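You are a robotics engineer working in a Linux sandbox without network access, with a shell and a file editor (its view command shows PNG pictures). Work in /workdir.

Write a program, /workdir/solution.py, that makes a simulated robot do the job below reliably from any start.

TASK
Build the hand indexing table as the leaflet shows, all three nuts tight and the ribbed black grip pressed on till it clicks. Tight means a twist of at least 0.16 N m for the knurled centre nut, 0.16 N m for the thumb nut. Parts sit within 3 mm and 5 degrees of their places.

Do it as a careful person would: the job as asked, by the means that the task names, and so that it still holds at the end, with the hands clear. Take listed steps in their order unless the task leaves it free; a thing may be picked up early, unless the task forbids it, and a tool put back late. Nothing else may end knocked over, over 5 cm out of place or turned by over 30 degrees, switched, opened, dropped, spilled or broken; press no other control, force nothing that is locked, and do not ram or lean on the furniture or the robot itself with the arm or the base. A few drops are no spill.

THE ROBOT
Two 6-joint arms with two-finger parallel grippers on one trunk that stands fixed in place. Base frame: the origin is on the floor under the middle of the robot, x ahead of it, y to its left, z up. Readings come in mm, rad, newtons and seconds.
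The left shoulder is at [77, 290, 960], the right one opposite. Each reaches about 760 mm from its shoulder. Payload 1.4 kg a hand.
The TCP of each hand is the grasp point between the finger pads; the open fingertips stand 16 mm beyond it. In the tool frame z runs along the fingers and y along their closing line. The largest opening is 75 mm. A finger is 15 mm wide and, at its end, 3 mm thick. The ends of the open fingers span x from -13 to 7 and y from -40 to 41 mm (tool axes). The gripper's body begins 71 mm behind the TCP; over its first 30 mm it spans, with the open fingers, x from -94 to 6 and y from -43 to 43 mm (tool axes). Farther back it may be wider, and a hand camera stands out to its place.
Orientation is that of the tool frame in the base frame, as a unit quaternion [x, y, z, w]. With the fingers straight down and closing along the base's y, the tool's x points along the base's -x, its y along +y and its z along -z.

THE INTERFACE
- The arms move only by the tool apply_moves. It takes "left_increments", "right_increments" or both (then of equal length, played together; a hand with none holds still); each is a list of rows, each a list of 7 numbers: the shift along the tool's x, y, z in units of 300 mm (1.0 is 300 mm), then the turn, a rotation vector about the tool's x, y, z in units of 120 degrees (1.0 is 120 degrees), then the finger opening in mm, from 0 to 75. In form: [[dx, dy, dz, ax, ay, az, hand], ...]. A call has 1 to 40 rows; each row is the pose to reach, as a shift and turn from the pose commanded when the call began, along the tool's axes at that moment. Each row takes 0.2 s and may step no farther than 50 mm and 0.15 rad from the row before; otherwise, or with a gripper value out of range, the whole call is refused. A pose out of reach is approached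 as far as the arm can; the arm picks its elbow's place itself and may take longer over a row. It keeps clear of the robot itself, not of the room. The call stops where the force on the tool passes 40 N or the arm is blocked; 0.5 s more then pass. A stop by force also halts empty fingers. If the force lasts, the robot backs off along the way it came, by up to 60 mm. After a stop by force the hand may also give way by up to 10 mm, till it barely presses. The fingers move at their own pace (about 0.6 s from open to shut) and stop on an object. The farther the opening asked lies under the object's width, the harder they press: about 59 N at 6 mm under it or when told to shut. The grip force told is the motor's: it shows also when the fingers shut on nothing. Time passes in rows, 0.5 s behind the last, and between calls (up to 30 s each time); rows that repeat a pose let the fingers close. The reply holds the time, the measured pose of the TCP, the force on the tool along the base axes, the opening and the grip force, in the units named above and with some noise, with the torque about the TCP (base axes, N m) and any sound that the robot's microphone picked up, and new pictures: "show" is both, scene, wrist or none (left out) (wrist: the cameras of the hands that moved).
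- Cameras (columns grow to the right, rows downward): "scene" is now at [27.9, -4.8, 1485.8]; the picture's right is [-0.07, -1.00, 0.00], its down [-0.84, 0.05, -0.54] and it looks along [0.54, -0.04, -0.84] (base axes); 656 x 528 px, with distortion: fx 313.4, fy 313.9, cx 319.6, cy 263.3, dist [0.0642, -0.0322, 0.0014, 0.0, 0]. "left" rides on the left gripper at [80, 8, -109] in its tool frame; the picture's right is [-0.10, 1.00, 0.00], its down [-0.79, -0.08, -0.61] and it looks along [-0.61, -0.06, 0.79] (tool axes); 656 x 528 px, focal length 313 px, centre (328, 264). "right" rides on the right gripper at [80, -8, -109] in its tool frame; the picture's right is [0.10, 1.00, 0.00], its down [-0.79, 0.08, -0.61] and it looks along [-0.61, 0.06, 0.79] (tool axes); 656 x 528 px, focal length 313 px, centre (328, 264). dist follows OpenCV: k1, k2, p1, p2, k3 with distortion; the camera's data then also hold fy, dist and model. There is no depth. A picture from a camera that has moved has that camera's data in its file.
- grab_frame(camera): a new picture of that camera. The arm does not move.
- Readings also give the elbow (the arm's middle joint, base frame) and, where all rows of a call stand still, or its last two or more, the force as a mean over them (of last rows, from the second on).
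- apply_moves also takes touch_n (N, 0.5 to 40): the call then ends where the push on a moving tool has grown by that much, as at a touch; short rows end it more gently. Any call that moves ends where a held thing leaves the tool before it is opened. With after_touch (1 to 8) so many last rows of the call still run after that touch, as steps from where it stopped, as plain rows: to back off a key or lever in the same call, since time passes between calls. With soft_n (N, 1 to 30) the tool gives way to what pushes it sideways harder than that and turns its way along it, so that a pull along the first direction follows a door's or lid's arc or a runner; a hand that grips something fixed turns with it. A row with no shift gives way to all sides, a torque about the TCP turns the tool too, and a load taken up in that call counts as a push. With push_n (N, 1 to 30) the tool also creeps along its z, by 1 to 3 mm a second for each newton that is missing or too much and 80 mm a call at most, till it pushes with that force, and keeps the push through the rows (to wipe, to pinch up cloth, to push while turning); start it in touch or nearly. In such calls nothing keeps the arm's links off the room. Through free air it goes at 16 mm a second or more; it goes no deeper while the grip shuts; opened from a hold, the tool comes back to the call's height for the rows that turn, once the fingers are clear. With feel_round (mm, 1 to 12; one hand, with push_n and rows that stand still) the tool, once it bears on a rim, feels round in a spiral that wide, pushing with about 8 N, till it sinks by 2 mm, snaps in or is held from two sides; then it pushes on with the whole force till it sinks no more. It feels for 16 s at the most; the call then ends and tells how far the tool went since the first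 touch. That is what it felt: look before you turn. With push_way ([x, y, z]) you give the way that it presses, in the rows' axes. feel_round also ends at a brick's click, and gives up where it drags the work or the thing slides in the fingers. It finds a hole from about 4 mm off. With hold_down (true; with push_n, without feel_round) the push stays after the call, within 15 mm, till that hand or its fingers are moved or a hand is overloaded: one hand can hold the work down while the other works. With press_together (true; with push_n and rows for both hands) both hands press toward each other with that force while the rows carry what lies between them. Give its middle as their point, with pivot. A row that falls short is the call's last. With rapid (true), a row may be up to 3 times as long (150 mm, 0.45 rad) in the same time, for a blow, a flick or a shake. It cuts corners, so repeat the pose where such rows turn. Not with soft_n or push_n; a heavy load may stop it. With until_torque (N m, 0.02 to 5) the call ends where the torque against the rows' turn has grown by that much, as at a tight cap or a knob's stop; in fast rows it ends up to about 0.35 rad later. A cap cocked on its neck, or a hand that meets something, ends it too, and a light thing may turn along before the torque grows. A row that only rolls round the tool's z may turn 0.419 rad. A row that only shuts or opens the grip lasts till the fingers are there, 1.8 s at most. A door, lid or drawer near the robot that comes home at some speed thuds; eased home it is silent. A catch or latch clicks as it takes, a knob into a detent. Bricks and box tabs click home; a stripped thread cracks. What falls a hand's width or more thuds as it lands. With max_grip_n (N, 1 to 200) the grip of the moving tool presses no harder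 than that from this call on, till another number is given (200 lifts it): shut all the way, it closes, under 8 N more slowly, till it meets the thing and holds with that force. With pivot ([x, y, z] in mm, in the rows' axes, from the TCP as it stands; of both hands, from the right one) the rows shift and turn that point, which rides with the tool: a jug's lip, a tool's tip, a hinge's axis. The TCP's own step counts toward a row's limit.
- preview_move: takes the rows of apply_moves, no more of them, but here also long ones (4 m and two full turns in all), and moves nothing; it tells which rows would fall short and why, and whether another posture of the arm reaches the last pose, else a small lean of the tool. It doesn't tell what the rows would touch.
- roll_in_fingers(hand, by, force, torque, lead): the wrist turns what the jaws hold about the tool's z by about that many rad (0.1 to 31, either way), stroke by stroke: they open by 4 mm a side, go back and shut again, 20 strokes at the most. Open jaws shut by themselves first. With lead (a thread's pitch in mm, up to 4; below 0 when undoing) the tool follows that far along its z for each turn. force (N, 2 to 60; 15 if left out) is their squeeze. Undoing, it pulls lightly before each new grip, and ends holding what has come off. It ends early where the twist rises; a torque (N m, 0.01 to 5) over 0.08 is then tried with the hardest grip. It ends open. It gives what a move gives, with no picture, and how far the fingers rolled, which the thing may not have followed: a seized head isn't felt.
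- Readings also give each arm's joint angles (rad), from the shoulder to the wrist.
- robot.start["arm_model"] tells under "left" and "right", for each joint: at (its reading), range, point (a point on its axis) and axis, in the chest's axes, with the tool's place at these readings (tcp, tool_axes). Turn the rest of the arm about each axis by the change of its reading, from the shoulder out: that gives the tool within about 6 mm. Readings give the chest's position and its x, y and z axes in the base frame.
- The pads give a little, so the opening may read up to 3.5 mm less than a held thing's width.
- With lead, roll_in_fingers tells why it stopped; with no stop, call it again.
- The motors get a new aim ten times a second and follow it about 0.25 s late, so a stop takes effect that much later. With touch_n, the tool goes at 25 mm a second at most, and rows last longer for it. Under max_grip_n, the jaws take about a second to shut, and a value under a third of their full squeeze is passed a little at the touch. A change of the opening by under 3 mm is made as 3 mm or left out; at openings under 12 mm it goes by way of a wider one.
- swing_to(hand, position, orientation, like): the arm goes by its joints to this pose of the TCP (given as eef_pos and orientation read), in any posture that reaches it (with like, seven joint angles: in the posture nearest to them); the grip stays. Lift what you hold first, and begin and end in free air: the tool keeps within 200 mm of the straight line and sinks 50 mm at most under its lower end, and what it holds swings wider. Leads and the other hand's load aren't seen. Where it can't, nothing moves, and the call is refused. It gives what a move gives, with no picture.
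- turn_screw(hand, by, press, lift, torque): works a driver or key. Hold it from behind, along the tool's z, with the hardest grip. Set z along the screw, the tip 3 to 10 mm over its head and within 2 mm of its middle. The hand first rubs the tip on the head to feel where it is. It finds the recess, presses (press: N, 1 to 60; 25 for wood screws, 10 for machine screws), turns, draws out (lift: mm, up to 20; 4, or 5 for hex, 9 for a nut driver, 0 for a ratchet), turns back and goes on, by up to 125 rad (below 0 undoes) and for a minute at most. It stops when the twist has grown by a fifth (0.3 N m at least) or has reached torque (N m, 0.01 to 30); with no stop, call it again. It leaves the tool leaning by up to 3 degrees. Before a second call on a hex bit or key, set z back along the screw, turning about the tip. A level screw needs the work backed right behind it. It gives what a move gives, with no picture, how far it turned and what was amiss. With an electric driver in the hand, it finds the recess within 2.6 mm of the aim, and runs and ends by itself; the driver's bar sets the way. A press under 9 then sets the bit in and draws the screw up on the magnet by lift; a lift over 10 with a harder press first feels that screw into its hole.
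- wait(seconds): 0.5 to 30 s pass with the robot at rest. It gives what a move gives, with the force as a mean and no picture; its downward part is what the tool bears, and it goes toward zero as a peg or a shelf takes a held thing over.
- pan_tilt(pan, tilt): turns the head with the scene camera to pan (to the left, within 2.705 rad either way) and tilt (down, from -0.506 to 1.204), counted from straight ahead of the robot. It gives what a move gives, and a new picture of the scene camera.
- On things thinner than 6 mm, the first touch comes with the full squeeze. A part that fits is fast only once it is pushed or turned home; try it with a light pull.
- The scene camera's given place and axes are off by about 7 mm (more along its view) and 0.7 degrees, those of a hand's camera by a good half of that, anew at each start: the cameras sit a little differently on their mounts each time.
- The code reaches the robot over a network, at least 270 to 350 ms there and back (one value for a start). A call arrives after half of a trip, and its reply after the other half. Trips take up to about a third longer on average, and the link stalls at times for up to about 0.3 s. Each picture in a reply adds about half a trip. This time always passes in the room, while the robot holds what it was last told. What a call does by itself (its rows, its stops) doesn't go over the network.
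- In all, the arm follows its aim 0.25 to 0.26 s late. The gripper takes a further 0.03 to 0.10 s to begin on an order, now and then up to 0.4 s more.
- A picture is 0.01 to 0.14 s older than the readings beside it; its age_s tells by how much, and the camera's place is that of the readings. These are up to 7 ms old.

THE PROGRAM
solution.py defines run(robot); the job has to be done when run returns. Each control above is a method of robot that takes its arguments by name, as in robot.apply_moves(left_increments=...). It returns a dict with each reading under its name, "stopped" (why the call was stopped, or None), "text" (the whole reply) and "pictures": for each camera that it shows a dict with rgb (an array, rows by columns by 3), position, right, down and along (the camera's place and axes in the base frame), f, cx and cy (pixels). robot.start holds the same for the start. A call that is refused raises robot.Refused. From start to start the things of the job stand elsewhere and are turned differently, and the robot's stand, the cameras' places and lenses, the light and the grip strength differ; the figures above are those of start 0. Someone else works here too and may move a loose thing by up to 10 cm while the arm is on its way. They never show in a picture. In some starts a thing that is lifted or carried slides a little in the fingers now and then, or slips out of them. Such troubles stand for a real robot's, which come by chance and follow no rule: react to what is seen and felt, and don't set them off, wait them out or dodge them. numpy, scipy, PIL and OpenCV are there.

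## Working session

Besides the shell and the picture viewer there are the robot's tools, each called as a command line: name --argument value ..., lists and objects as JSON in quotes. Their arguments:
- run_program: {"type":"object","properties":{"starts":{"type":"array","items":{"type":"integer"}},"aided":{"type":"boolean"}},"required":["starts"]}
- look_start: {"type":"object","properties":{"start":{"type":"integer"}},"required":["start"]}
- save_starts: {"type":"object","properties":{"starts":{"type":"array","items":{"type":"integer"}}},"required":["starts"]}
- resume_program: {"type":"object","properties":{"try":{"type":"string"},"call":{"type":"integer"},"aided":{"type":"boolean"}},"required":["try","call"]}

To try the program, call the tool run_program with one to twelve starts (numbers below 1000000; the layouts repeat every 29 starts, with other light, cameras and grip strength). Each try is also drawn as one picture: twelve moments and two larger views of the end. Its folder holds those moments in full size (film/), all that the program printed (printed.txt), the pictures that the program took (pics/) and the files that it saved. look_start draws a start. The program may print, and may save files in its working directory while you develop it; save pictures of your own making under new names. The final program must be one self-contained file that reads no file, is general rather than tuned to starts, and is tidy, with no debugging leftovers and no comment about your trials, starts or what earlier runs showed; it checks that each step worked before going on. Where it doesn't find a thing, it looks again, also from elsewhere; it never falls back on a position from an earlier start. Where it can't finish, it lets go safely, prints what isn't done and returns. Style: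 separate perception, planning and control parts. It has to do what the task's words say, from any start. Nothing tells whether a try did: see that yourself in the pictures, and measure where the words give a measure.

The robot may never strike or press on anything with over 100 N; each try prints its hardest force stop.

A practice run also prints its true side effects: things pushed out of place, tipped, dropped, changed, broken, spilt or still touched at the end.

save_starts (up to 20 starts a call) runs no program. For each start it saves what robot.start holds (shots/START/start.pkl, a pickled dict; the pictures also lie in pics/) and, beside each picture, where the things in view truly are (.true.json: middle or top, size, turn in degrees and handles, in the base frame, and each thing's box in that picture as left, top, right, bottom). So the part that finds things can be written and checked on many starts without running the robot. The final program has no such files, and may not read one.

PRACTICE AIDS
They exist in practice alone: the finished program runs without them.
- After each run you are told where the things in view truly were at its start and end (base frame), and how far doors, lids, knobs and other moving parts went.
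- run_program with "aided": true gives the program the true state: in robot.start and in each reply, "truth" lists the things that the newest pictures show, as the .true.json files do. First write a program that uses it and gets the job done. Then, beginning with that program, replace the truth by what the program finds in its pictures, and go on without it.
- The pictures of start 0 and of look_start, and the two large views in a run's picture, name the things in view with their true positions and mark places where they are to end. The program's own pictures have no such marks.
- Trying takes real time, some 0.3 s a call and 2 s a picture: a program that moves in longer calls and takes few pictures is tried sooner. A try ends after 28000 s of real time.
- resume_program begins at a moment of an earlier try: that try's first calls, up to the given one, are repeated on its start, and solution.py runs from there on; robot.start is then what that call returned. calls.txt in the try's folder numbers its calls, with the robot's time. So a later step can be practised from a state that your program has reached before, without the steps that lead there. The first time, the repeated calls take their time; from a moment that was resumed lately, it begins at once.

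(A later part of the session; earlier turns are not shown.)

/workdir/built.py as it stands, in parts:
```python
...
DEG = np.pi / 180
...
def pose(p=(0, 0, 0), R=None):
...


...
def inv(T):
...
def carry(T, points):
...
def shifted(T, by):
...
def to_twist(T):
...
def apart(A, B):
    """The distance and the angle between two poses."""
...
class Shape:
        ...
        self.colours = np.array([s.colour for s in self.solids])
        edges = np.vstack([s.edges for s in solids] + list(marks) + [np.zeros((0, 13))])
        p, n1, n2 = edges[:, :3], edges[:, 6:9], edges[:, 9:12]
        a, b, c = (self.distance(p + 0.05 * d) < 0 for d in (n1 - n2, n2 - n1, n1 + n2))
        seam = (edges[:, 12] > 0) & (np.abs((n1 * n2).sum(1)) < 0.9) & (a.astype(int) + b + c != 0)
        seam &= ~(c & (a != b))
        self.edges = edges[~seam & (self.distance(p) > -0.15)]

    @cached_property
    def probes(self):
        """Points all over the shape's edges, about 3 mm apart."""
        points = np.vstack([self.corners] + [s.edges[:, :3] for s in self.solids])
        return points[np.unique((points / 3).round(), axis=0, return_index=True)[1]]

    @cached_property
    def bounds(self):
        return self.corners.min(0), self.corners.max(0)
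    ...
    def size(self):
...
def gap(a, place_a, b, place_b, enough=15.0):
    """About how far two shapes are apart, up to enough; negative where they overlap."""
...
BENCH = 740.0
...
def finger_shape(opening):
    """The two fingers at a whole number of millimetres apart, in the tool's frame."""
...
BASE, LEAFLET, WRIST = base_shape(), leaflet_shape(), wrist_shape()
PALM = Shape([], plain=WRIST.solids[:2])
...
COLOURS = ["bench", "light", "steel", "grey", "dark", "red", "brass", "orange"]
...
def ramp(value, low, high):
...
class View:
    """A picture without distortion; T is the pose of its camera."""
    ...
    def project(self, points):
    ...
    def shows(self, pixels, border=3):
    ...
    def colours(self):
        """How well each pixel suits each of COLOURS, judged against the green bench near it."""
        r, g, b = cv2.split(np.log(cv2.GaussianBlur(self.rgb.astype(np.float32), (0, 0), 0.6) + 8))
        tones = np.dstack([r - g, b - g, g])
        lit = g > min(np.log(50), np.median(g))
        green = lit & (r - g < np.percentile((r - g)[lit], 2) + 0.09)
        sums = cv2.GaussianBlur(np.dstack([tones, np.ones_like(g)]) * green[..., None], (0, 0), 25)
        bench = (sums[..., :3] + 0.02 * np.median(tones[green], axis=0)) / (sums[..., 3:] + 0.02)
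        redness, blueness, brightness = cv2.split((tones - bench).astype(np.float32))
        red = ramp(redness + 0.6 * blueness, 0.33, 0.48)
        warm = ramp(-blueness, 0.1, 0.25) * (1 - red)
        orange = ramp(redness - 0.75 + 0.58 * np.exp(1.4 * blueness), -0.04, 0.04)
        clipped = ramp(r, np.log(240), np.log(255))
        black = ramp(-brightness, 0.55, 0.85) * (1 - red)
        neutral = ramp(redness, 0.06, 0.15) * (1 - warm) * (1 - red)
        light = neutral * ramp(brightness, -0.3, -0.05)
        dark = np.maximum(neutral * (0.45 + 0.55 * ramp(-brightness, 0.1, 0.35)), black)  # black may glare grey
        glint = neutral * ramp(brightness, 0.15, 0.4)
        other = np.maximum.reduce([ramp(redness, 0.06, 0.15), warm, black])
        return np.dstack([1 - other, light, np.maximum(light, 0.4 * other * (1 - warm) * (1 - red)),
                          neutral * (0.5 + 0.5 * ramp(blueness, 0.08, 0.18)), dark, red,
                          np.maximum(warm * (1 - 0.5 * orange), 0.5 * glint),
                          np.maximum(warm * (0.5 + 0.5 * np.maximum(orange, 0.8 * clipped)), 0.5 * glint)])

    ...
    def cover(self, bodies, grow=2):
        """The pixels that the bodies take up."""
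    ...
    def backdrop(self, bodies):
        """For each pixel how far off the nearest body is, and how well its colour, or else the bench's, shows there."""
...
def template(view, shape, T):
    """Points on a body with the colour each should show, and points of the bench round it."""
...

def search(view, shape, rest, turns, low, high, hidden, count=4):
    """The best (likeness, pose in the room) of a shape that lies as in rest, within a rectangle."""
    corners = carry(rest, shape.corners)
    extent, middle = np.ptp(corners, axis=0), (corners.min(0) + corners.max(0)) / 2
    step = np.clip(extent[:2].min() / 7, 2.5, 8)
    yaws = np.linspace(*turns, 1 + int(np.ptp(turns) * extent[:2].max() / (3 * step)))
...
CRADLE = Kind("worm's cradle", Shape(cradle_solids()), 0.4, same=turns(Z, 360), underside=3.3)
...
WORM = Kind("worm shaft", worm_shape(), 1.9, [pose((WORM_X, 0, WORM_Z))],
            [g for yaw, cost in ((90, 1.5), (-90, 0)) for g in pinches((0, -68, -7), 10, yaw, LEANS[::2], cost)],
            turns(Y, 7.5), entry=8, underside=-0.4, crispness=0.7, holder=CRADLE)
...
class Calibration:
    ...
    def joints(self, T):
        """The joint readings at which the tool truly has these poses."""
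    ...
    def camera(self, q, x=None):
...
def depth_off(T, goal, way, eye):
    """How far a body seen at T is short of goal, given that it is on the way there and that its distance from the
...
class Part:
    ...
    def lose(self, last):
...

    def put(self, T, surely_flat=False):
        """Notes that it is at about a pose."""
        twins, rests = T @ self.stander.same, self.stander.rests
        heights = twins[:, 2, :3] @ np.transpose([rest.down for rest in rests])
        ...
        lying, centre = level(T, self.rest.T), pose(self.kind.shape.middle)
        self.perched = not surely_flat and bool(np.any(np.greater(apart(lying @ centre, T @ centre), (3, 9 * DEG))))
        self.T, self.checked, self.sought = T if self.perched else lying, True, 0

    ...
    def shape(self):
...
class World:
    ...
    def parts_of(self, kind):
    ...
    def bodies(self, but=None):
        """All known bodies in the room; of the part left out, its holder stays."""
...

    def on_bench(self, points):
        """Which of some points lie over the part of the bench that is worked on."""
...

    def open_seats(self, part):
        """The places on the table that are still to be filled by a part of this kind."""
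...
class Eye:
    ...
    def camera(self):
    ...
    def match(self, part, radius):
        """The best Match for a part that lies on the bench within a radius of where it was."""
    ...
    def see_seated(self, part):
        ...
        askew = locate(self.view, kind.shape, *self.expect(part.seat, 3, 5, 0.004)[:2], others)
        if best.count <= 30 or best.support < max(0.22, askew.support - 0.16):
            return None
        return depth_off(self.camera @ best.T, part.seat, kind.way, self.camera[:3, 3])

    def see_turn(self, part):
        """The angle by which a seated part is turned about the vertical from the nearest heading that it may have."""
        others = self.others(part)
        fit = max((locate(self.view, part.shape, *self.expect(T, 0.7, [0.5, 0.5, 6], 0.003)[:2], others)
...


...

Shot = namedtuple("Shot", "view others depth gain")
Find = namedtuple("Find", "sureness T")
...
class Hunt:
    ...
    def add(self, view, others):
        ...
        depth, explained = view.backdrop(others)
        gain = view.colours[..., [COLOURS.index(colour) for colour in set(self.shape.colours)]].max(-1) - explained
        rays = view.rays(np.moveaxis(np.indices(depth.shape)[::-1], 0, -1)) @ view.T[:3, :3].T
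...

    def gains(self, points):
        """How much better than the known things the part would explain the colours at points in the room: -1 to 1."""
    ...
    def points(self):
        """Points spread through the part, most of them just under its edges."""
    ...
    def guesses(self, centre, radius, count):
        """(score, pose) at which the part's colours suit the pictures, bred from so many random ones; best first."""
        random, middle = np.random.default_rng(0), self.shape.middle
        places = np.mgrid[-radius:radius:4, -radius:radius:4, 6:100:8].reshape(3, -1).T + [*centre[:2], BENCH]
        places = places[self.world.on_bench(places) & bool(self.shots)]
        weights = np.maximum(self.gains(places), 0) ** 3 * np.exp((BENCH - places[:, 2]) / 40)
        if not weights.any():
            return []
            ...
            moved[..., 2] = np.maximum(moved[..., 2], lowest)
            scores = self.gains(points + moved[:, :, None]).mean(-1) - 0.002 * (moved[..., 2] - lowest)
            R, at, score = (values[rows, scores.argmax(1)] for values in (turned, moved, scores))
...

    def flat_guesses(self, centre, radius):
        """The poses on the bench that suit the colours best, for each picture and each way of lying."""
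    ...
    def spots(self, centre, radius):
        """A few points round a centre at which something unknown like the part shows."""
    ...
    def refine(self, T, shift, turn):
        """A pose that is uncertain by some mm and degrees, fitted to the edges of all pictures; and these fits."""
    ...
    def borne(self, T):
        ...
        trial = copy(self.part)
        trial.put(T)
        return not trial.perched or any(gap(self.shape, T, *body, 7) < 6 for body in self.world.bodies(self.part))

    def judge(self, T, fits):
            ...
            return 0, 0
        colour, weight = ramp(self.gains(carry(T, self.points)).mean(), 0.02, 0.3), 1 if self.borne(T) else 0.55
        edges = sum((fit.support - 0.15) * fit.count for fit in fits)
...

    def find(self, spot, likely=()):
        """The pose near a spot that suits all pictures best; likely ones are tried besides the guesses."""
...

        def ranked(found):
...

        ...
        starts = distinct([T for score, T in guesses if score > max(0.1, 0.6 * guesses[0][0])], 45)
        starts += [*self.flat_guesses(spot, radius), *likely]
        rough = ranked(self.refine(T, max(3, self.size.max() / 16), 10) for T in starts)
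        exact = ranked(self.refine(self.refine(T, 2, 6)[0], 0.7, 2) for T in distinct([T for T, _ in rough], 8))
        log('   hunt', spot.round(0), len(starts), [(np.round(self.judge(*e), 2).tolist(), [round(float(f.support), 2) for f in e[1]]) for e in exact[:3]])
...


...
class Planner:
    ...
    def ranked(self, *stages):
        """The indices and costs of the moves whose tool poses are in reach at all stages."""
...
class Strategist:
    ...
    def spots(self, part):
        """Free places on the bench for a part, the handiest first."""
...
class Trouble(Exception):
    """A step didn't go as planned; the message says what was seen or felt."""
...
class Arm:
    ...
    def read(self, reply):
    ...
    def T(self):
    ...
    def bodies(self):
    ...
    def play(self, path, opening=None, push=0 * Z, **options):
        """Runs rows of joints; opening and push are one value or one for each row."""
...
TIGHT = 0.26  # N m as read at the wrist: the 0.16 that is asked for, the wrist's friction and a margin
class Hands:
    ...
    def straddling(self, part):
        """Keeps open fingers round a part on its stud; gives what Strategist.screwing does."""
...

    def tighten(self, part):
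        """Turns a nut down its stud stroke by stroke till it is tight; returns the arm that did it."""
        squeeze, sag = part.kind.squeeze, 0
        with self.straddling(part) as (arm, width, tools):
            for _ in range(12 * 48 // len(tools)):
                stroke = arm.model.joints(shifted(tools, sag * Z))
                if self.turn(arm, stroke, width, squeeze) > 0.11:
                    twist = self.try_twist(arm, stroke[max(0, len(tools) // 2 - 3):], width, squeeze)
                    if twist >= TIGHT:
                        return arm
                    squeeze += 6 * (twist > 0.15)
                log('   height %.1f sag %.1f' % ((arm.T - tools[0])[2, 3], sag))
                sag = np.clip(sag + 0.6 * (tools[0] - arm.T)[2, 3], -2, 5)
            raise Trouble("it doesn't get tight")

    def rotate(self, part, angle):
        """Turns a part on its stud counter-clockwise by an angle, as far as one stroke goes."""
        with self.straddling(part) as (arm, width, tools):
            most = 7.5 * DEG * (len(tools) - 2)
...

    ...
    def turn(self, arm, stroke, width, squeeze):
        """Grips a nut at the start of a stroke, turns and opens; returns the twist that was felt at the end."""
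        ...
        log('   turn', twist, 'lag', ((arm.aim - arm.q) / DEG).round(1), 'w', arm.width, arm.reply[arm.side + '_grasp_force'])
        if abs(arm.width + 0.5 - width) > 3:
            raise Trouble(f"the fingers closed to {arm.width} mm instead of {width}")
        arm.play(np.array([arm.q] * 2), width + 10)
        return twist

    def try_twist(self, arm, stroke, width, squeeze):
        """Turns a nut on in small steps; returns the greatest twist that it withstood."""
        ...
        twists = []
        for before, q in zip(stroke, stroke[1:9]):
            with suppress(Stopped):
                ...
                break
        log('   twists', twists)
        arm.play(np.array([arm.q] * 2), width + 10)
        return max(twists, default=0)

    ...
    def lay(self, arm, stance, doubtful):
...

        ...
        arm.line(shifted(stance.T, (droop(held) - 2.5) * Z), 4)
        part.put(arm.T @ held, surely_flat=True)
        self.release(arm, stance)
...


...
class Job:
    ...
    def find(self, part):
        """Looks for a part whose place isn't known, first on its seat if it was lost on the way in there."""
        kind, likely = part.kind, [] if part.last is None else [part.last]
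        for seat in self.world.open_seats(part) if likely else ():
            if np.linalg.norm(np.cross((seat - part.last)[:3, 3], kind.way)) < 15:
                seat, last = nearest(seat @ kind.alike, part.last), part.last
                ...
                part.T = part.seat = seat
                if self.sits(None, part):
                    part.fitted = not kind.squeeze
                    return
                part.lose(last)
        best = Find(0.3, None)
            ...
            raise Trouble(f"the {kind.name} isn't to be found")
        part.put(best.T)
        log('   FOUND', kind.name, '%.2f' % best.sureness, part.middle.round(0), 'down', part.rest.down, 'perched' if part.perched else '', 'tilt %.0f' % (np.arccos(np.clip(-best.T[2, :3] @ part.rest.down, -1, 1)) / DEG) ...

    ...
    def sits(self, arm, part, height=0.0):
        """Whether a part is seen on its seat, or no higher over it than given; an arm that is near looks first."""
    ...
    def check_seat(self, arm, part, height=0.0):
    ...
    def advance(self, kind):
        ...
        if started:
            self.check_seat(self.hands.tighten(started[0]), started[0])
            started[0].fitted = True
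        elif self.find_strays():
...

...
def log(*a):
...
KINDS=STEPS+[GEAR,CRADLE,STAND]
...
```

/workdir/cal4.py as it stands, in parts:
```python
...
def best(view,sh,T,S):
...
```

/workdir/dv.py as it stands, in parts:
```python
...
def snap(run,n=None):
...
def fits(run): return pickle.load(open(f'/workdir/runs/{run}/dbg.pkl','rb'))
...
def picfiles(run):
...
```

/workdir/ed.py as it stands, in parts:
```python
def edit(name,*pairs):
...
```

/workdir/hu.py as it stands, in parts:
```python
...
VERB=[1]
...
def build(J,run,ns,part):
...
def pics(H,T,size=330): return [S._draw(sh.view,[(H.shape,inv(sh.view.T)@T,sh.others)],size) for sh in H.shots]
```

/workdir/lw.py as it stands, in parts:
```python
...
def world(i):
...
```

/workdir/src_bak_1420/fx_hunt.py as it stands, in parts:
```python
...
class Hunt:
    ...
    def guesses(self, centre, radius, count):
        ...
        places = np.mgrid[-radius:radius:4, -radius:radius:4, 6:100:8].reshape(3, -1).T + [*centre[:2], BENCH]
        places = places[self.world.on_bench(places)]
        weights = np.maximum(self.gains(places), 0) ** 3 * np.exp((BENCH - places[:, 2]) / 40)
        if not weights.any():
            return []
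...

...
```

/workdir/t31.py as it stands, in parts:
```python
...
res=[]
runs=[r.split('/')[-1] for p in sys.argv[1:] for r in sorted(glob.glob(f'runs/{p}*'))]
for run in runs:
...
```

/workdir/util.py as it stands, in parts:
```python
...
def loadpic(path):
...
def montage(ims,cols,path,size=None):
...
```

View /workdir/m.png

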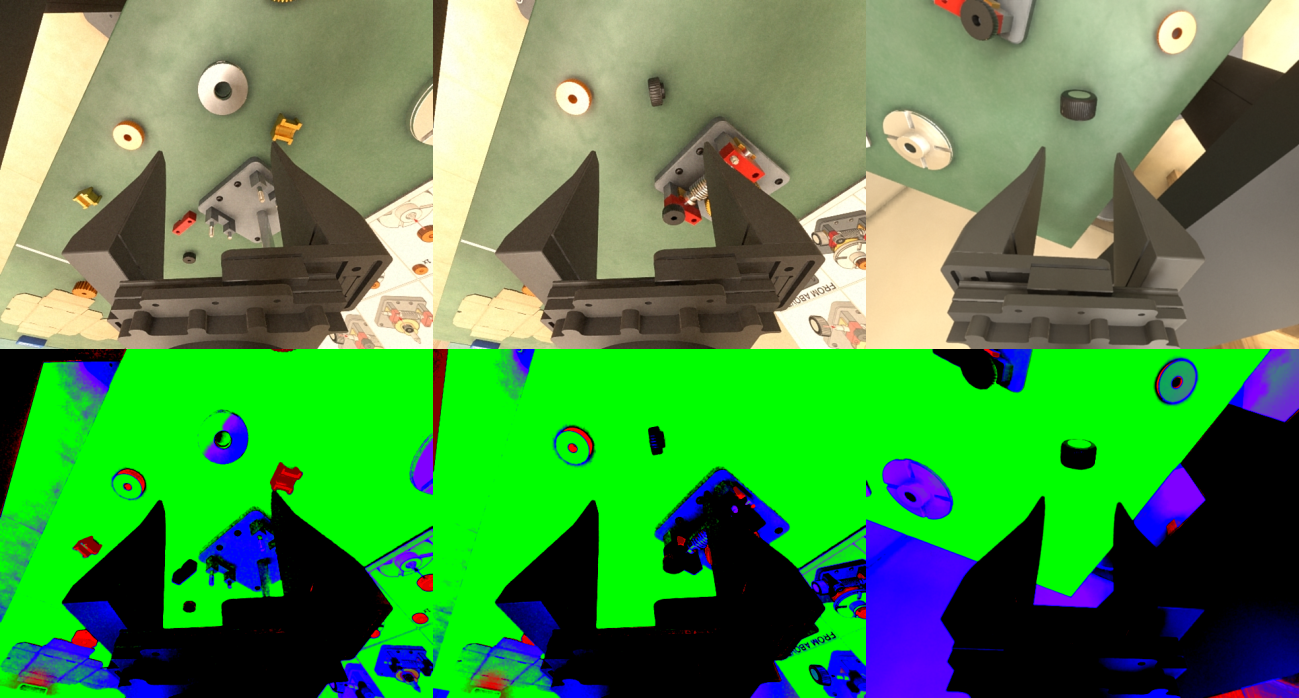

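```bash
cd /workdir; cp -r src src_bak_1600; cat ed.py; cat > e1.py <<'E'
from ed import edit
edit('c',
'''        lit = g > min(np.log(50), np.median(g))
''','''        blown = ramp(np.minimum(r, g), np.log(240), np.log(255))
        lit = (g > min(np.log(50), np.median(g))) & (blown == 0)
''',
'''        neutral = ramp(redness, 0.06, 0.15) * (1 - warm) * (1 - red)
''','''        ungreen = np.maximum(ramp(redness, 0.06, 0.15), blown)
        neutral = ungreen * (1 - warm) * (1 - red)
''',
'''np.maximum.reduce([ramp(redness, 0.06, 0.15), warm, black])''','''np.maximum.reduce([ungreen, warm, black])''',
'''def search(view''','''def contrast(view, shape, T, others):
    """How much better a body explains the colours where it would show than the others or the bench do: -1 to 1."""
    (points, colour), (depth, explained) = template(view, shape, T), view.backdrop(others)
    pixels = view.project(points)
    u, v = np.clip(pixels.round(), 0, view.size - 1).astype(int).T
    seen = (colour > 0) & view.shows(pixels) & (depth[v, u] > points[:, 2] - 1)
    return (view.colours[v, u, colour] - explained[v, u]) @ seen / (seen.sum() + 1)


def search(view''')
edit('f_',
'''    def put(self, T, surely_flat=False):
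        """Notes that it is at about a pose."""
''','''    def put(self, T, doubt):
        """Notes that it is at a pose, give or take so many mm and thrice as many degrees."""
''',
'''        self.perched = not surely_flat and bool(np.any(np.greater(apart(lying @ centre, T @ centre), (3, 9 * DEG))))
''','''        self.perched = bool(np.any(np.greater(apart(lying @ centre, T @ centre), (doubt, 3 * doubt * DEG))))
''',
'''    def on_bench(self, points):''','''    def touches(self, part, T):
        """Whether a part would touch a known thing at a pose."""
        return any(gap(part.shape, T, *body, 7) < 6 for body in self.bodies(part))

    def nests(self, part):
        """Poses in which a part would lie in its holder again."""
        return [holder.T @ pose(along * Y) for holder in self.parts_of(part.kind.holder) if holder.loose
                for along in (-14, -7, 0, 7, 14)]

    def on_bench(self, points):''',
('''        if best.count <= 30 or best.support < max(0.22, askew.support - 0.16):''','''    def see_turn'''),
'''        if best.count <= 30 or best.support < max(0.22, askew.support - 0.16):
            return None
        short = depth_off(self.camera @ best.T, part.seat, kind.way, self.camera[:3, 3])
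        sure = best.support + 0.5 * contrast(self.view, kind.shape, best.T, others) > 0.33
        return short if sure and short > -4 else None

''')
edit('fx',
'''Shot = namedtuple("Shot", "view others depth gain")''','''Shot = namedtuple("Shot", "view others depth maps")''',
('''        gain = view.colours[...''','''    @cached_property'''),
'''        own = view.colours[..., [COLOURS.index(colour) for colour in set(self.shape.colours)]].max(-1)
        rays = view.rays(np.moveaxis(np.indices(depth.shape)[::-1], 0, -1)) @ view.T[:3, :3].T
        beneath = view.T[:3, 3] + rays * (BENCH + 15 - view.T[2, 3]) / np.minimum(rays[..., 2:], -0.01)
        gain = (own - explained) * self.world.on_bench(beneath)
        wide = 0.8 * np.median(self.size) * view.f / (1.2 * (view.T[2, 3] - BENCH))
        gain = cv2.GaussianBlur(gain, (0, 0), 1.0) - np.maximum(cv2.GaussianBlur(gain, (0, 0), wide), 0)
        self.shots.append(Shot(view, others, depth, np.dstack([gain, np.minimum(own, explained)])))

    def gain(self, points):
        """How much better than the known things the part would explain the colours at sets of points in the room:
        about -1 to 1. Places where both explain them count little."""
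        total = 0
        for view, _, depth, maps in self.shots:
            ahead = carry(inv(view.T), points)
            pixels = view.project(ahead)
            u, v = np.moveaxis(np.clip(pixels + 0.5, 0, view.size - 1).astype(int), -1, 0)
            seen = view.shows(pixels) & (depth[v, u] > ahead[..., 2] - 5)
            total = total + (maps[v, u] * seen[..., None]).mean(-2) / len(self.shots)
        return total[..., 0] / (1 - 0.8 * total[..., 1])

''',
'''        places = places[self.world.on_bench(places) & bool(self.shots)]
        weights = np.maximum(self.gains(places), 0) ** 3 * np.exp((BENCH - places[:, 2]) / 40)
''','''        places = places[self.world.on_bench(places)]
        weights = np.maximum(self.gain(places[:, None]), 0) ** 3 * np.exp((BENCH - places[:, 2]) / 40)
''',
'''        random, middle = np.random.default_rng(0), self.shape.middle
''','''        if len(self.shots) == 0:
            return []
        random, middle = np.random.default_rng(0), self.shape.middle
''',
'''self.gains(points + moved[:, :, None]).mean(-1)''','''self.gain(points + moved[:, :, None])''',
'''        trial.put(T)
        return not trial.perched or any(gap(self.shape, T, *body, 7) < 6 for body in self.world.bodies(self.part))
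''','''        trial.put(T, 6)
        return not trial.perched or self.world.touches(self.part, T)
''',
'''ramp(self.gains(carry(T, self.points)).mean(), 0.02, 0.3)''','''ramp(self.gain(carry(T, self.points)), 0.02, 0.3)''',
'''        starts += [*self.flat_guesses(spot, radius), *likely]
        rough = ranked(self.refine(T, max(3, self.size.max() / 16), 10) for T in starts)
''','''        starts += self.flat_guesses(spot, radius)
        rough = ranked([self.refine(T, max(3, self.size.max() / 16), 10) for T in starts]
                       + [self.refine(T, 2.5, 4) for T in likely])
''')
edit('i',
'''part.put(arm.T @ held, surely_flat=True)''','''part.put(arm.T @ held, np.inf)''',
('''    def tighten''','''    def rotate'''),
'''    def tighten(self, part):
        """Turns a nut down its stud stroke by stroke till it is tight; returns the arm that did it. A nut that may be
        snug is turned in small steps only, since fingers that slip far round it roll off."""
        squeeze, sag, snug = part.kind.squeeze, 0, bool(part.mishaps)
        with self.straddling(part) as (arm, width, tools):
            for _ in range(12 * 48 // len(tools)):
                stroke = arm.model.joints(shifted(tools, sag * Z))
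                if snug or self.turn(arm, stroke, width, squeeze) > 0.11:
                    twist = self.try_twist(arm, stroke[max(0, len(tools) // 2 - 3):], width, squeeze)
                    if twist >= TIGHT:
                        return arm
                    snug = twist > 0.15
                    squeeze += 6 * snug
                log('   height %.1f sag %.1f' % ((arm.T - tools[0])[2, 3], sag))
                sag = np.clip(sag + 0.6 * (tools[0] - arm.T)[2, 3], -2, 5)
            raise Trouble("it doesn't get tight")

''',
('''        if abs(arm.width + 0.5 - width) > 3:
            raise Trouble(f"the fingers closed to {arm.width} mm instead of {width}")
''','''    def try_twist'''),
'''        self.let_go(arm, width)
        return twist

    @staticmethod
    def let_go(arm, width):
        """Opens the fingers round a nut, which should still be between them."""
        if abs(arm.width + 0.5 - width) > 3:
            raise Trouble(f"the fingers have come off it and are {arm.width} mm apart")
        arm.play(np.array([arm.q] * 2), width + 10)

''',
'''zip(stroke, stroke[1:9])''','''zip(stroke, stroke[1:7])''',
'''        log('   twists', twists)
        arm.play(np.array([arm.q] * 2), width + 10)
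''','''        log('   twists', twists)
        self.let_go(arm, width)
''')
edit('j',
'''        kind, likely = part.kind, [] if part.last is None else [part.last]
        for seat in self.world.open_seats(part) if likely else ():
''','''        kind, likely = part.kind, [] if part.last is None else [part.last, *self.world.nests(part)]
        for seat in self.world.open_seats(part) if likely else ():
''',
'''                if self.sits(None, part):
                    part.fitted = not kind.squeeze
                    return
''','''                if self.sits(None, part, kind.entry if kind.squeeze else 0):
                    return
''',
'''        part.put(best.T)
''','''        part.put(best.T, 3 if self.world.touches(part, best.T) else 6)
''',
'''            self.check_seat(self.hands.tighten(started[0]), started[0])
''','''            self.check_seat(self.hands.tighten(started[0]) if kind.squeeze else None, started[0])
''')
E
python3 e1.py; export OMP_NUM_THREADS=1 OPENBLAS_NUM_THREADS=1; cat > t33.py <<'E'
from hu import *
np.set_printoptions(suppress=True,precision=2,linewidth=200)
run='036_start117';J=snap(run,199);W=J.world
p=[p for p in W.parts if p.kind is WORM][0];c=W.parts_of(CRADLE)[0]
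H=build(J,run,[199,201,203],p)
t=time.time();sp=H.spots(carry(p.last,p.shape.middle),140);print(time.time()-t)
for lk in ([],W.nests(p)):
  f=H.find(sp[0],lk);print(f.sureness,to_twist(inv(c.T)@f.T),time.time()-t)
montage(pics(H,f.T),3,'m.png',(400,400))
E
python3 t33.py; cat t24.py t27.py
```

```text
def edit(name,*pairs):
    import glob
    p=sorted(glob.glob(f"/workdir/src/{name}_*.py"))[0];s=open(p).read()
    for a,b in zip(pairs[::2],pairs[1::2]):
        if isinstance(a,tuple):
            i=s.index(a[0]);j=s.index(a[1],i) if a[1] else len(s);s=s[:i]+b+s[j:]
        else:
            assert s.count(a)==1,(s.count(a),a);s=s.replace(a,b)
    open(p,'w').write(s)
2.690394401550293
# Hunt on ordinary parts: three looks before the grasp
from hu import *
VERB[0]=0
for s in sys.argv[2:]:
    run=f'035_start{s}';F,R=fits(run);L=open(f'runs/{run}/log.txt').read().split('\n')
    for l in L:
        if '==' not in l or not any(k in l for k in sys.argv[1].split(',')): continue
        n=int(l[1:l.index(']')]);name=l.split('== ')[1].split(' left')[0].split(' right')[0]
        J=fixup(snap(run,n));f0=[f for f in F if f['n']==n and f['what']=='see_part' and f['name'].rstrip('+')==name and f['ok']]
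        if not f0: continue
        T0=f0[0]['cam']@f0[0]['T'];cand=[p for p in J.world.parts if p.kind.name==name and p.loose]
        if not cand: continue
        part=min(cand,key=lambda p:np.linalg.norm((p.T-T0)[:3,3]))
        looks=[f for f in F if f['n']<=n+3 and f['what']=='see_part' and f['ok'] and f['name'].rstrip('+')==name and np.linalg.norm((f['cam']@f['T']-T0)[:3,3])<5]
        ch=[f0[0]]
        for _ in range(2): ch.append(max(looks,key=lambda f:min(np.linalg.norm((f['cam']-g['cam'])[:3,3]) for g in ch)-0.6*np.linalg.norm(f['T'][:3,3])))
        ns=list(dict.fromkeys(f['n'] for f in ch))
        if len(ns)<2: continue
        part.lose(T0);t=time.process_time();H=build(J,run,ns,part);sp=H.spots(T0[:3,3]+[30,-20,0],140)
        mid=carry(T0,part.kind.shape.middle);d=[round(float(np.linalg.norm((p-mid)[:2]))) for p in sp];out=[]
        for p in sp[:3]:
            f=H.find(p)
            if f.T is None: out.append('none');continue
            part.put(f.T);out.append('%.2f d%.1f %s%s'%(f.sureness,np.linalg.norm(part.middle-mid),'OVER%s'%part.rest.down if part.overturned else 'up',' perched' if part.perched else ''));part.lose(T0)
        print(s,name,ns,d,out,'%.0fs'%(time.process_time()-t),flush=True)
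from hu import *
VERB[0]=0
for s in sys.argv[1:]:
    run=f'035_start{s}';J=fixup(snap(run,45));pf=picfiles(run);n=min(k for k in pf if pf[k][0]=='scene');v=View(util.loadpic(pf[n][1]));out=[];t=time.process_time()
    for part in J.world.parts:
        if not part.kind.seats or part.T is None: continue
        T0=part.T;mid=part.middle;part.lose(T0);H=Hunt(part,J.world);H.add(v,[(sh,inv(v.T)@T) for sh,T in J.world.bodies(part)])
        sp=H.spots(J.world.base[:3,3],480);part.T=T0
        out.append((part.kind.name[-6:],[round(float(np.linalg.norm((p-mid)[:2]))) for p in sp]))
    print(s,out,'%.0fs'%(time.process_time()-t))Traceback (most recent call last):
  File "/workdir/e1.py", line 22, in <module>
    edit('f_',
    ~~~~^^^^^^
    '''    def put(self, T, surely_flat=False):
    ^^^^^^^^^^^^^^^^^^^^^^^^^^^^^^^^^^^^^^^^^^^
    ...<23 lines>...
    
    
    ''')
    ^^^^
  File "/workdir/ed.py", line 3, in edit
    p=sorted(glob.glob(f"/workdir/src/{name}_*.py"))[0];s=open(p).read()
      ~~~~~~~~~~~~~~~~~~~~~~~~~~~~~~~~~~~~~~~~~~~~~~^^^
IndexError: list index out of range
Traceback (most recent call last):
  File "/workdir/t33.py", line 7, in <module>
    for lk in ([],W.nests(p)):
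                  ^^^^^^^
AttributeError: 'World' object has no attribute 'nests'
```

```bash
cd /workdir; cp src_bak_1600/*.py src/; sed -i "s/edit('f_',/edit('f',/" e1.py; python3 e1.py; export OMP_NUM_THREADS=1 OPENBLAS_NUM_THREADS=1; python3 t33.py
```

```text
   spot 0.41 [ 436. -162.  783.]
3.787644624710083
   hunt [ 436. -162.  783.] 20 [([55.36, 0.31], [0.25, 0.26, 0.21]), ([37.11, 0.31], [0.22, 0.22, 0.14]), ([23.91, 0.28], [0.24, 0.13, 0.19])]
0.30705611079008466 [ 0.85  8.72 -1.61  2.89 -0.13 -0.77] 14.763830423355103
   hunt [ 436. -162.  783.] 20 [([71.61, 0.31], [0.28, 0.31, 0.28]), ([55.36, 0.31], [0.25, 0.26, 0.21]), ([37.11, 0.31], [0.22, 0.22, 0.14])]
0.3138531013437171 [-0.11  7.54 -0.28  0.01 -0.05 -0.02] 26.473200798034668
```

View /workdir/m.png

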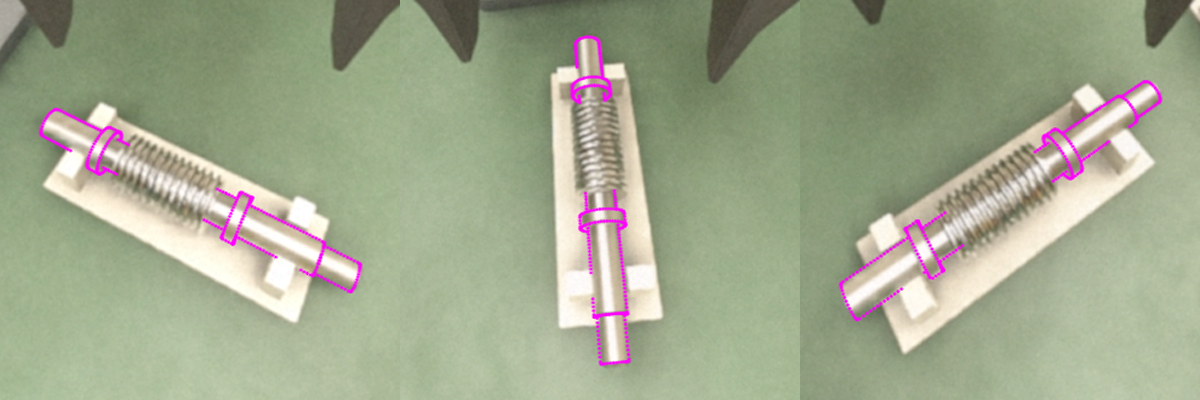

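```bash
cd /workdir; export OMP_NUM_THREADS=1 OPENBLAS_NUM_THREADS=1; python3 - <<'E'
from ed import edit
edit('j','best = Find(0.3, None)','best = Find(0.2 if part.sought else 0.3, None)')
E
cat > t35.py <<'E'
# replays the successful hunts of tries
from hu import *
import re
VERB[0]=0
for run in [r.split('/')[-1] for p in sys.argv[1:] for r in sorted(glob.glob(f'runs/{p}*'))]:
    pf=picfiles(run);L=open(f'runs/{run}/log.txt').read().split('\n')
    for l in L:
        m=re.match(r'\[(\d+)\]\s+FOUND (\D+) ([\d.]+) \[(.*?)\] down (\[.*?\]) (\w*)',l)
        if not m: continue
        n,name=int(m[1]),m[2];mid=np.array(m[4].split(),float)
        J=snap(run,n);part=[p for p in J.world.parts if p.kind.name==name and p.T is not None and np.linalg.norm(p.middle-mid)<2]
        if not part: print('?',l);continue
        part=part[0];T0=part.T;part.lose(None)
        ns=[k for k in pf if k<=n and pf[k][0]!='scene'][-3:];H=build(J,run,ns,part);sp=H.spots(mid+[20,-20,0],140)
        d=[round(float(np.linalg.norm((p-mid)[:2]))) for p in sp];f=H.find(sp[0]) if sp else None
        if f and f.T is not None:
            part.put(f.T,3 if J.world.touches(part,f.T) else 6);print(run[-3:],n,name,'was',m[3],m[5],m[6],'| now %.2f'%f.sureness,part.rest.down,'perched'*part.perched,'d %.1f'%np.linalg.norm(part.middle-mid),d,flush=True)
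        else: print(run[-3:],n,name,'was',m[3],'NONE',d,flush=True)
E
(python3 t35.py 036 > t35.out 2>&1 &) ; sleep 560; cat t35.out; ls t*.py | tr '\n' ' '; grep -l "survey" t*.py
```

```text
112 61 thrust bearing was 0.75 [-0. -0. -1.]  | now 0.76 [-0. -0. -1.]  d 0.6 [2]
112 134 half shell was 0.57 [-0. -0. -1.]  | now 0.57 [-0. -0. -1.]  d 0.1 [0]
112 155 half shell was 0.53 [-0. -0. -1.]  | now 0.53 [-0. -0. -1.]  d 0.4 [1]
112 250 saddle clamp was 0.71 [-0. -0. -1.]  | now 0.68 [-0. -0. -1.]  d 1.7 [1]
112 321 thumb nut was 0.70 [-0. -0. -1.]  | now 0.70 [-0. -0. -1.]  d 0.3 [3, 51, 75]
112 553 centre nut was 0.55 [0. 0. 1.]  | now 0.55 [0. 0. 1.]  d 0.3 [0]
112 575 centre nut was 0.62 [1. 0. 0.]  | now 0.62 [1. 0. 0.]  d 0.6 [1]
112 596 centre nut was 0.81 [-0. -0. -1.]  | now 0.80 [-0. -0. -1.]  d 0.6 [2]
113 54 centre nut was 0.82 [-0. -0. -1.]  | now 0.84 [-0. -0. -1.]  d 0.8 [1]
113 139 worm wheel was 0.59 [-0. -0. -1.]  | now 0.59 [-0. -0. -1.]  d 0.2 [3]
113 286 saddle clamp was 0.72 [-0. -0. -1.]  | now 0.72 [-0. -0. -1.]  d 0.5 [2]
113 494 hand grip was 0.68 [-0. -0. -1.]  | now 0.68 [-0. -0. -1.]  d 0.3 [1, 112, 105]
113 568 centre nut was 0.83 [-0. -0. -1.]  | now 0.83 [-0. -0. -1.]  d 0.3 [1]
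114 409 hand grip was 0.48 [0. 1. 0.]  | now 0.48 [0. 1. 0.]  d 0.6 [1, 79]
114 431 hand grip was 0.55 [-0. -0. -1.]  | now 0.58 [-0. -0. -1.]  d 1.0 [1, 108]
114 507 centre nut was 0.83 [-0. -0. -1.]  | now 0.83 [-0. -0. -1.]  d 0.3 [0]
115 51 thrust bearing was 0.63 [-0. -0. -1.]  | now 0.62 [-0. -0. -1.]  d 0.8 [1, 135]
115 60 worm wheel was 0.56 [-0. -0. -1.]  | now 0.56 [-0. -0. -1.]  d 0.3 [5]
115 68 thrust bearing was 0.62 [-0. -0. -1.]  | now 0.61 [-0. -0. -1.]  d 0.9 [2, 135]
115 200 thrust bearing was 0.42 NONE []
115 207 worm wheel was 0.55 [-0. -0. -1.]  | now 0.55 [-0. -0. -1.]  d 0.6 [4]
115 214 thrust bearing was 0.64 [-0. -0. -1.]  | now 0.64 [-0. -0. -1.]  d 0.8 [0, 106, 200]
115 221 face plate was 0.67 [-0. -0. -1.]  | now 0.56 [-0. -0. -1.]  d 0.3 [2]
115 230 centre nut was 0.84 [-0. -0. -1.]  | now 0.83 [-0. -0. -1.]  d 0.3 [3]
115 519 thumb nut was 0.60 [0. 0. 1.]  | now 0.60 [0. 0. 1.]  d 0.2 [3, 160]
115 544 thumb nut was 0.53 [1. 0. 0.]  | now 0.53 [1. 0. 0.]  d 0.5 [1, 77, 109]
115 552 centre nut was 0.85 [-0. -0. -1.]  | now 0.86 [-0. -0. -1.]  d 0.3 [3]
115 583 thumb nut was 0.51 [1. 0. 0.]  | now 0.51 [1. 0. 0.]  d 0.4 [1, 94, 72]
115 591 centre nut was 0.85 [-0. -0. -1.]  | now 0.85 [-0. -0. -1.]  d 0.3 [4]
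t1.py t10.py t11.py t12.py t13.py t14.py t15.py t16.py t17.py t18.py t19.py t2.py t20.py t21.py t22.py t23.py t24.py t25.py t26.py t27.py t28.py t3.py t30.py t31.py t32.py t33.py t34.py t35.py t4.py t5.py t6.py t7.py t8.py t9.py t18.py
```

```bash
cd /workdir; grep "see_part.* NO\|FOUND\|TROUBLE\|==\|hunt" runs/036_start115/log.txt | cut -c1-120 | head -70; for r in runs/035* runs/036*; do echo -n "$(basename $r | cut -c10-):$(grep -c 'see_part.* NO' $r/log.txt)/$(grep -c 'see_part' $r/log.txt) "; done
```

```text
[29] see_part right sample gear NO sup [0.3] n 241 d [ 0.58  3.49  1.41 -0.65 -0.1  -0.41] cam moved [0. 0. 0.] 0.1s
[40] see_part left half shell NO sup [0.54 0.26 0.11 0.1 ] n 98 d [ 0.71  0.8  -2.03  0.12 -0.02 -0.47] cam moved [0. 0.
[42] see_part left thrust bearing NO sup [0.71] n 358 d [-0.85  1.17  1.35 -0.28  0.15 -1.61] cam moved [0. 0. 0.] 0.2s
[42] see_part left thrust bearing NO sup [0.71] n 358 d [-0.85  1.17  1.35 -0.28  0.15 -1.61] cam moved [0. 0. 0.] 0.1s
[42] see_part left worm wheel NO sup [0.03] n 481 d [-0.78 -0.38  0.59  0.03 -0.02  6.21] cam moved [0. 0. 0.] 0.1s
[42] see_part left worm wheel NO sup [0.03] n 481 d [-0.78 -0.38  0.59  0.03 -0.02  6.21] cam moved [0. 0. 0.] 0.1s
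[51]    hunt [289.  92. 761.] 39 [([464.15, 0.63], [0.64, 0.62, 0.6]), ([457.54, 0.63], [0.64, 0.61, 0.6]), ([69.12, 0.1
[51]    FOUND thrust bearing 0.63 [289.  92. 748.] down [-0. -0. -1.]  tilt 179
[55] see_part left thrust bearing NO sup [0.72] n 340 d [ 0.88 -0.09  0.98  0.02  0.11 -1.11] cam moved [0. 0. 0.] 0.2s
[55] see_part left thrust bearing NO sup [0.72] n 340 d [ 0.88 -0.09  0.98  0.02  0.11 -1.11] cam moved [0. 0. 0.] 0.1s
[60]    hunt [271. 178. 760.] 50 [([433.48, 0.56], [0.45, 0.44, 0.45]), ([431.47, 0.56], [0.45, 0.44, 0.45]), ([10.67, 0
[60]    FOUND worm wheel 0.56 [267. 176. 755.] down [-0. -0. -1.]  tilt 0
[68]    hunt [289.  92. 761.] 27 [([441.14, 0.62], [0.61, 0.62, 0.56]), ([433.95, 0.61], [0.59, 0.62, 0.57]), ([94.16, 0
[68]    FOUND thrust bearing 0.62 [289.  91. 748.] down [-0. -0. -1.]  tilt 179
[71] == thrust bearing left final lean 20 t 265.8
[79] TROUBLE the left arm stopped: stopped in row 7 (left hand): the held thing left the tool; the commanded pose is now
[85] see_part left centre nut NO sup [0.79] n 166 d [-0.03 -0.18 -0.91 -0.32  0.07  1.29] cam moved [0. 0. 0.] 0.0s
[89]    hunt [304.  73. 761.] 21 [([157.2, 0.42], [0.74, 0.6, 0.66]), ([0, 0], [0.15, 0.12, 0.17]), ([0, 0], [0.13, 0.16
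[103] see_part left face plate NO sup [0.55 0.48 0.47 0.45 0.45 0.45 0.46 0.47 0.47] n 720 d [ 1.03 -1.89  0.41  0.04  0
[103] see_part left face plate NO sup [0.55 0.48 0.47 0.45 0.45 0.45 0.46 0.47 0.47] n 720 d [ 1.03 -1.89  0.41  0.04  0
[103]    hunt [593. 265. 761.] 46 [([75.76, 0.24], [0.22, 0.27, 0.37]), ([32.99, 0.17], [0.39, 0.17, 0.14]), ([13.4, 0.1
[111]    hunt [510. 197. 765.] 30 [([4.71, 0.1], [0.22, 0.12, 0.13]), ([0, 0], [0.16, 0.14, 0.09]), ([0, 0], [0.14, 0.11
[117]    hunt [515. 245. 760.] 26 [([0, 0], [0.1, 0.08, 0.07]), ([0, 0], [0.09, 0.07, 0.07]), ([0, 0], [0.14, 0.1, 0.11]
[123]    hunt [496. 255. 765.] 37 [([18.11, 0.11], [0.22, 0.17, 0.15]), ([4.74, 0.1], [0.19, 0.09, 0.17]), ([0.02, 0.09]
[137]    hunt [461. 206. 764.] 52 [([17.48, 0.12], [0.23, 0.21, 0.13]), ([16.45, 0.1], [0.2, 0.15, 0.18]), ([9.74, 0.11]
[150]    hunt [ 581. -216.  765.] 1 [([0, 0], [0.0, 0.0, 0.0])]
[156]    hunt [ 626. -112.  760.] 46 [([35.39, 0.18], [0.19, 0.34, 0.34]), ([20.88, 0.13], [0.24, 0.34, 0.44]), ([16.64,
[162]    hunt [616. -64. 763.] 46 [([98.53, 0.28], [0.48, 0.15, 0.21]), ([97.42, 0.28], [0.48, 0.17, 0.28]), ([53.46, 0.
[166] see_part right centre nut NO sup [0.73] n 168 d [ 0.16  0.27  0.09  0.14  0.5  -1.84] cam moved [0. 0. 0.] 0.1s
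[175]    hunt [434. 134. 808.] 30 [([24.34, 0.13], [0.16, 0.28, 0.18]), ([12.43, 0.1], [0.19, 0.19, 0.14]), ([3.02, 0.1]
[177] see_part left worm wheel NO sup [0.39] n 486 d [-1.03  1.3   2.89 -0.09  0.19 -2.77] cam moved [0. 0. 0.] 0.2s
[177] see_part left worm wheel NO sup [0.39] n 486 d [-1.03  1.3   2.89 -0.09  0.19 -2.77] cam moved [0. 0. 0.] 0.1s
[187]    hunt [451. 237. 769.] 35 [([18.29, 0.19], [0.18, 0.2, 0.12]), ([9.42, 0.1], [0.21, 0.14, 0.15]), ([6.48, 0.17],
[192] see_part right half shell NO sup [0.54 0.22 0.19 0.17] n 106 d [-0.29 -0.12 -0.66  0.03 -0.15  0.5 ] cam moved [0.
[200]    FOUND thrust bearing 0.42 [299.  70. 748.] down [-0. -0. -1.]  tilt 3
[203] see_part left thrust bearing NO sup [0.71] n 289 d [ 0.09 -0.5  -0.1   0.06  0.31 -0.44] cam moved [0. 0. 0.] 0.2s
[205] see_part left thrust bearing NO sup [0.68] n 355 d [ 0.71 -0.3   0.34  0.19  0.06 -0.27] cam moved [0. 0. 0.] 0.2s
[205] see_part left thrust bearing NO sup [0.68] n 355 d [ 0.71 -0.3   0.34  0.19  0.06 -0.27] cam moved [0. 0. 0.] 0.1s
[207]    hunt [270. 176. 770.] 52 [([408.26, 0.55], [0.45, 0.43, 0.43]), ([40.56, 0.25], [0.18, 0.19, 0.2]), ([34.51, 0.
[207]    FOUND worm wheel 0.55 [268. 177. 755.] down [-0. -0. -1.]  tilt 1
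[209] see_part left centre nut NO sup [0.79] n 168 d [-0.   -0.28 -1.   -0.31  0.08 -0.81] cam moved [0. 0. 0.] 0.1s
[209] see_part left centre nut NO sup [0.79] n 168 d [-0.   -0.28 -1.   -0.31  0.08 -0.81] cam moved [0. 0. 0.] 0.1s
[214]    hunt [303.  71. 763.] 23 [([474.13, 0.64], [0.66, 0.62, 0.63]), ([469.87, 0.64], [0.65, 0.62, 0.62]), ([451.91,
[214]    FOUND thrust bearing 0.64 [298.  71. 748.] down [-0. -0. -1.]  tilt 1
[221]    hunt [507. 225. 787.] 52 [([1052.53, 0.67], [0.62, 0.67, 0.66]), ([0, 0], [0.08, 0.07, 0.09]), ([0, 0], [0.09, 
[221]    FOUND face plate 0.67 [496. 224. 753.] down [-0. -0. -1.]  tilt 0
[230]    hunt [250. -39. 753.] 55 [([306.9, 0.84], [0.87, 0.81, 0.75]), ([306.42, 0.83], [0.85, 0.81, 0.76]), ([300.74, 
[230]    FOUND centre nut 0.84 [252. -38. 747.] down [-0. -0. -1.]  tilt 3
[232] == thrust bearing right final lean 25 t 959.3
[259] == worm wheel left final lean 5 t 1021.2
[284] == half shell left final lean 10 t 1085.7
[320] == half shell right STAGE lean 20 t 1169.0
[336] == half shell right final lean 10 t 1212.9
[363] == worm shaft right final lean 10 t 1269.8
[382] see_part right sample gear NO sup [0.27 0.25] n 243 d [ -1.42   2.47   3.32  -0.21   0.03 -18.72] cam moved [0. 0.
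[382] == saddle clamp right final lean 5 t 1311.2
[403] == saddle clamp right final lean 10 t 1353.8
[432] == thumb nut right final lean 0 t 1415.8
[500] == thumb nut right final lean 5 t 1634.8
[509] TROUBLE let go on purpose
[519]    hunt [ 501. -187.  752.] 55 [([265.75, 0.6], [0.56, 0.6, 0.6]), ([200.87, 0.64], [0.63, 0.64, 0.63]), ([57.19, 
[519]    FOUND thumb nut 0.60 [ 501. -185.  747.] down [0. 0. 1.]  tilt 3
[522] == thumb nut left STAGE lean 46 t 1701.4
[539] see_part left centre nut NO sup [0.81] n 166 d [-0.06  0.25 -0.72  0.3  -0.13  0.43] cam moved [0. 0. 0.] 0.2s
[539] see_part left centre nut NO sup [0.81] n 166 d [-0.06  0.25 -0.72  0.3  -0.13  0.43] cam moved [0. 0. 0.] 0.1s
[544]    hunt [315.  17. 752.] 15 [([173.33, 0.53], [0.55, 0.47, 0.52]), ([80.9, 0.25], [0.51, 0.38, 0.37]), ([1.84, 0.0
[544]    FOUND thumb nut 0.53 [314.  16. 752.] down [1. 0. 0.]  tilt 6
[552]    hunt [249. -39. 753.] 55 [([298.72, 0.85], [0.89, 0.81, 0.72]), ([298.69, 0.86], [0.9, 0.81, 0.71]), ([298.54, 
[552]    FOUND centre nut 0.85 [252. -38. 747.] down [-0. -0. -1.]  tilt 3
[561] == thumb nut left STAGE lean 0 t 1850.1
100:6/59 101:0/58 102:1/49 103:7/68 104:0/56 105:4/72 106:2/58 107:0/54 108:0/60 109:0/59 110:1/35 111:152/200 112:1/109 113:6/87 114:6/85 115:30/194 116:1/137 117:10/120 118:4/78 119:3/86 120:11/128 121:1/70 122:7/123 123:3/76 
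```

```bash
cd /workdir; export OMP_NUM_THREADS=1 OPENBLAS_NUM_THREADS=1; pkill -f t35.py; tail -n +30 t35.out; cat > t36.py <<'E'
# colour likeness of parts whose edges fit well, by the present colour classes
from hu import *
import pickle,os
SH={v:k for k,v in {**{k.shape:k.name for k in KINDS},**{k.nested:k.name+'+' for k in KINDS if k.holder},BASE:'base',LEAFLET:'leaflet'}.items()}
cache='like.pkl'
if not os.path.exists(cache):
    D=[]
    for run in [r.split('/')[-1] for p in ('035','036') for r in sorted(glob.glob(f'runs/{p}*'))]:
        F,R=fits(run);pf=picfiles(run);by={}
        for f in F:
            if f['what']=='see_part' and f['support']>0.4 and f['n'] in pf and f['name']!='sample gear': by.setdefault(f['n'],{})[f['name']]=f
        ns=[n for n in by if any(not f['ok'] for f in by[n].values())][:12];ns=sorted(set(ns+list(by)[:14:2]))
        D+=[(run,n,pf[n][1],list(by[n].values())) for n in ns]
    pickle.dump(D,open(cache,'wb'))
D=pickle.load(open(cache,'rb'));out=[]
for run,n,path,fs in D:
    v=View(util.loadpic(path))
    for f in fs:
        tool=inv(f['mount']);hidden=v.cover([(SH[a],b) for a,b in f['others']]+[(finger_shape(round(f['width'])),tool),(PALM,tool)])
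        pts,col=template(v,SH[f['name']],f['T']);px=v.project(pts);u,w=np.clip(px.round(),0,v.size-1).astype(int).T;seen=v.shows(px)&~hidden[w,u]
        share=seen[col>0].mean();su=v.colours[w,u,col]
        if share>0.5: out.append((su[seen&(col>0)].mean(),su[seen&(col==0)].mean(),v.colours[w,u,0][seen&(col>0)].mean(),run[-3:],n,f['name'],f['ok'],f['support']))
a=np.array([o[:3] for o in out]);print(len(out),np.percentile(a[:,0]*a[:,1],[0,1,3,10,25,50]).round(2))
for o in sorted(out,key=lambda o:o[0]*o[1])[:25]: print('within %.2f around %.2f bench-in %.2f'%o[:3],*o[3:7],'%.2f'%o[7])
E
time python3 t36.py
```

```text
115 612 thumb nut was 0.69 [-0. -0. -1.]  | now 0.69 [-0. -0. -1.]  d 0.5 [2, 123]
115 703 hand grip was 0.66 [-0. -1. -0.] perched | now 0.66 [-0. -1. -0.] perched d 0.5 [2]
301 [0.03 0.27 0.34 0.66 0.74 0.84]
within 0.23 around 0.12 bench-in 0.00 113 278 saddle clamp False 0.66
within 0.49 around 0.17 bench-in 0.00 113 38 centre nut False 0.83
within 0.55 around 0.41 bench-in 0.00 115 166 centre nut False 0.73
within 0.44 around 0.62 bench-in 0.04 115 539 centre nut False 0.81
within 0.61 around 0.47 bench-in 0.13 122 67 half shell False 0.47
within 0.49 around 0.58 bench-in 0.02 115 578 centre nut False 0.82
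within 0.44 around 0.68 bench-in 0.18 115 85 centre nut False 0.79
within 0.43 around 0.74 bench-in 0.18 115 46 centre nut True 0.81
within 0.45 around 0.73 bench-in 0.15 115 40 centre nut True 0.80
within 0.44 around 0.77 bench-in 0.15 115 63 centre nut True 0.79
within 0.52 around 0.67 bench-in 0.00 115 51 centre nut True 0.81
within 0.47 around 0.75 bench-in 0.01 103 40 centre nut True 0.78
within 0.49 around 0.77 bench-in 0.05 115 209 centre nut False 0.79
within 0.59 around 0.73 bench-in 0.00 117 33 centre nut True 0.82
within 0.66 around 0.82 bench-in 0.07 103 97 half shell True 0.60
within 0.54 around 0.99 bench-in 0.07 114 45 thumb nut True 0.67
within 0.63 around 0.94 bench-in 0.05 104 38 thumb nut True 0.70
within 0.94 around 0.63 bench-in 0.04 108 29 thumb nut True 0.61
within 0.95 around 0.65 bench-in 0.00 119 44 centre nut True 0.76
within 0.83 around 0.74 bench-in 0.00 103 36 centre nut True 0.80
within 0.86 around 0.72 bench-in 0.09 122 29 thumb nut True 0.72
within 0.65 around 0.96 bench-in 0.31 101 48 thrust bearing True 0.82
within 0.99 around 0.64 bench-in 0.00 103 27 saddle clamp True 0.68
within 0.64 around 0.99 bench-in 0.24 115 203 thrust bearing False 0.71
within 0.65 around 0.98 bench-in 0.31 120 69 thrust bearing True 0.57
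real	0m32.235s
user	0m27.551s
sys	0m3.795s
```

```bash
cd /workdir; export OMP_NUM_THREADS=1 OPENBLAS_NUM_THREADS=1; cat > t34.py <<'E'
from hu import *
ims=[];L=[(a.split(':')[0],int(a.split(':')[1])) for a in sys.argv[1:]];vs=[]
for s,n in L:
    run=glob.glob(f'runs/*_start{s}')[-1].split('/')[-1];vs.append(View(util.loadpic(picfiles(run)[n][1])))
for k in range(0,len(vs),3):
  ims+=[v.rgb[:,:,::-1].copy() for v in vs[k:k+3]]
  ims+=[(255*np.dstack([v.colours[...,1],v.colours[...,0],v.colours[...,7]])).astype(np.uint8) for v in vs[k:k+3]]
montage(ims,3,'m.png',(433,349))
E
python3 t34.py 113:278 113:38 115:166 115:539 122:67 115:203
```

```text
(no output)
```

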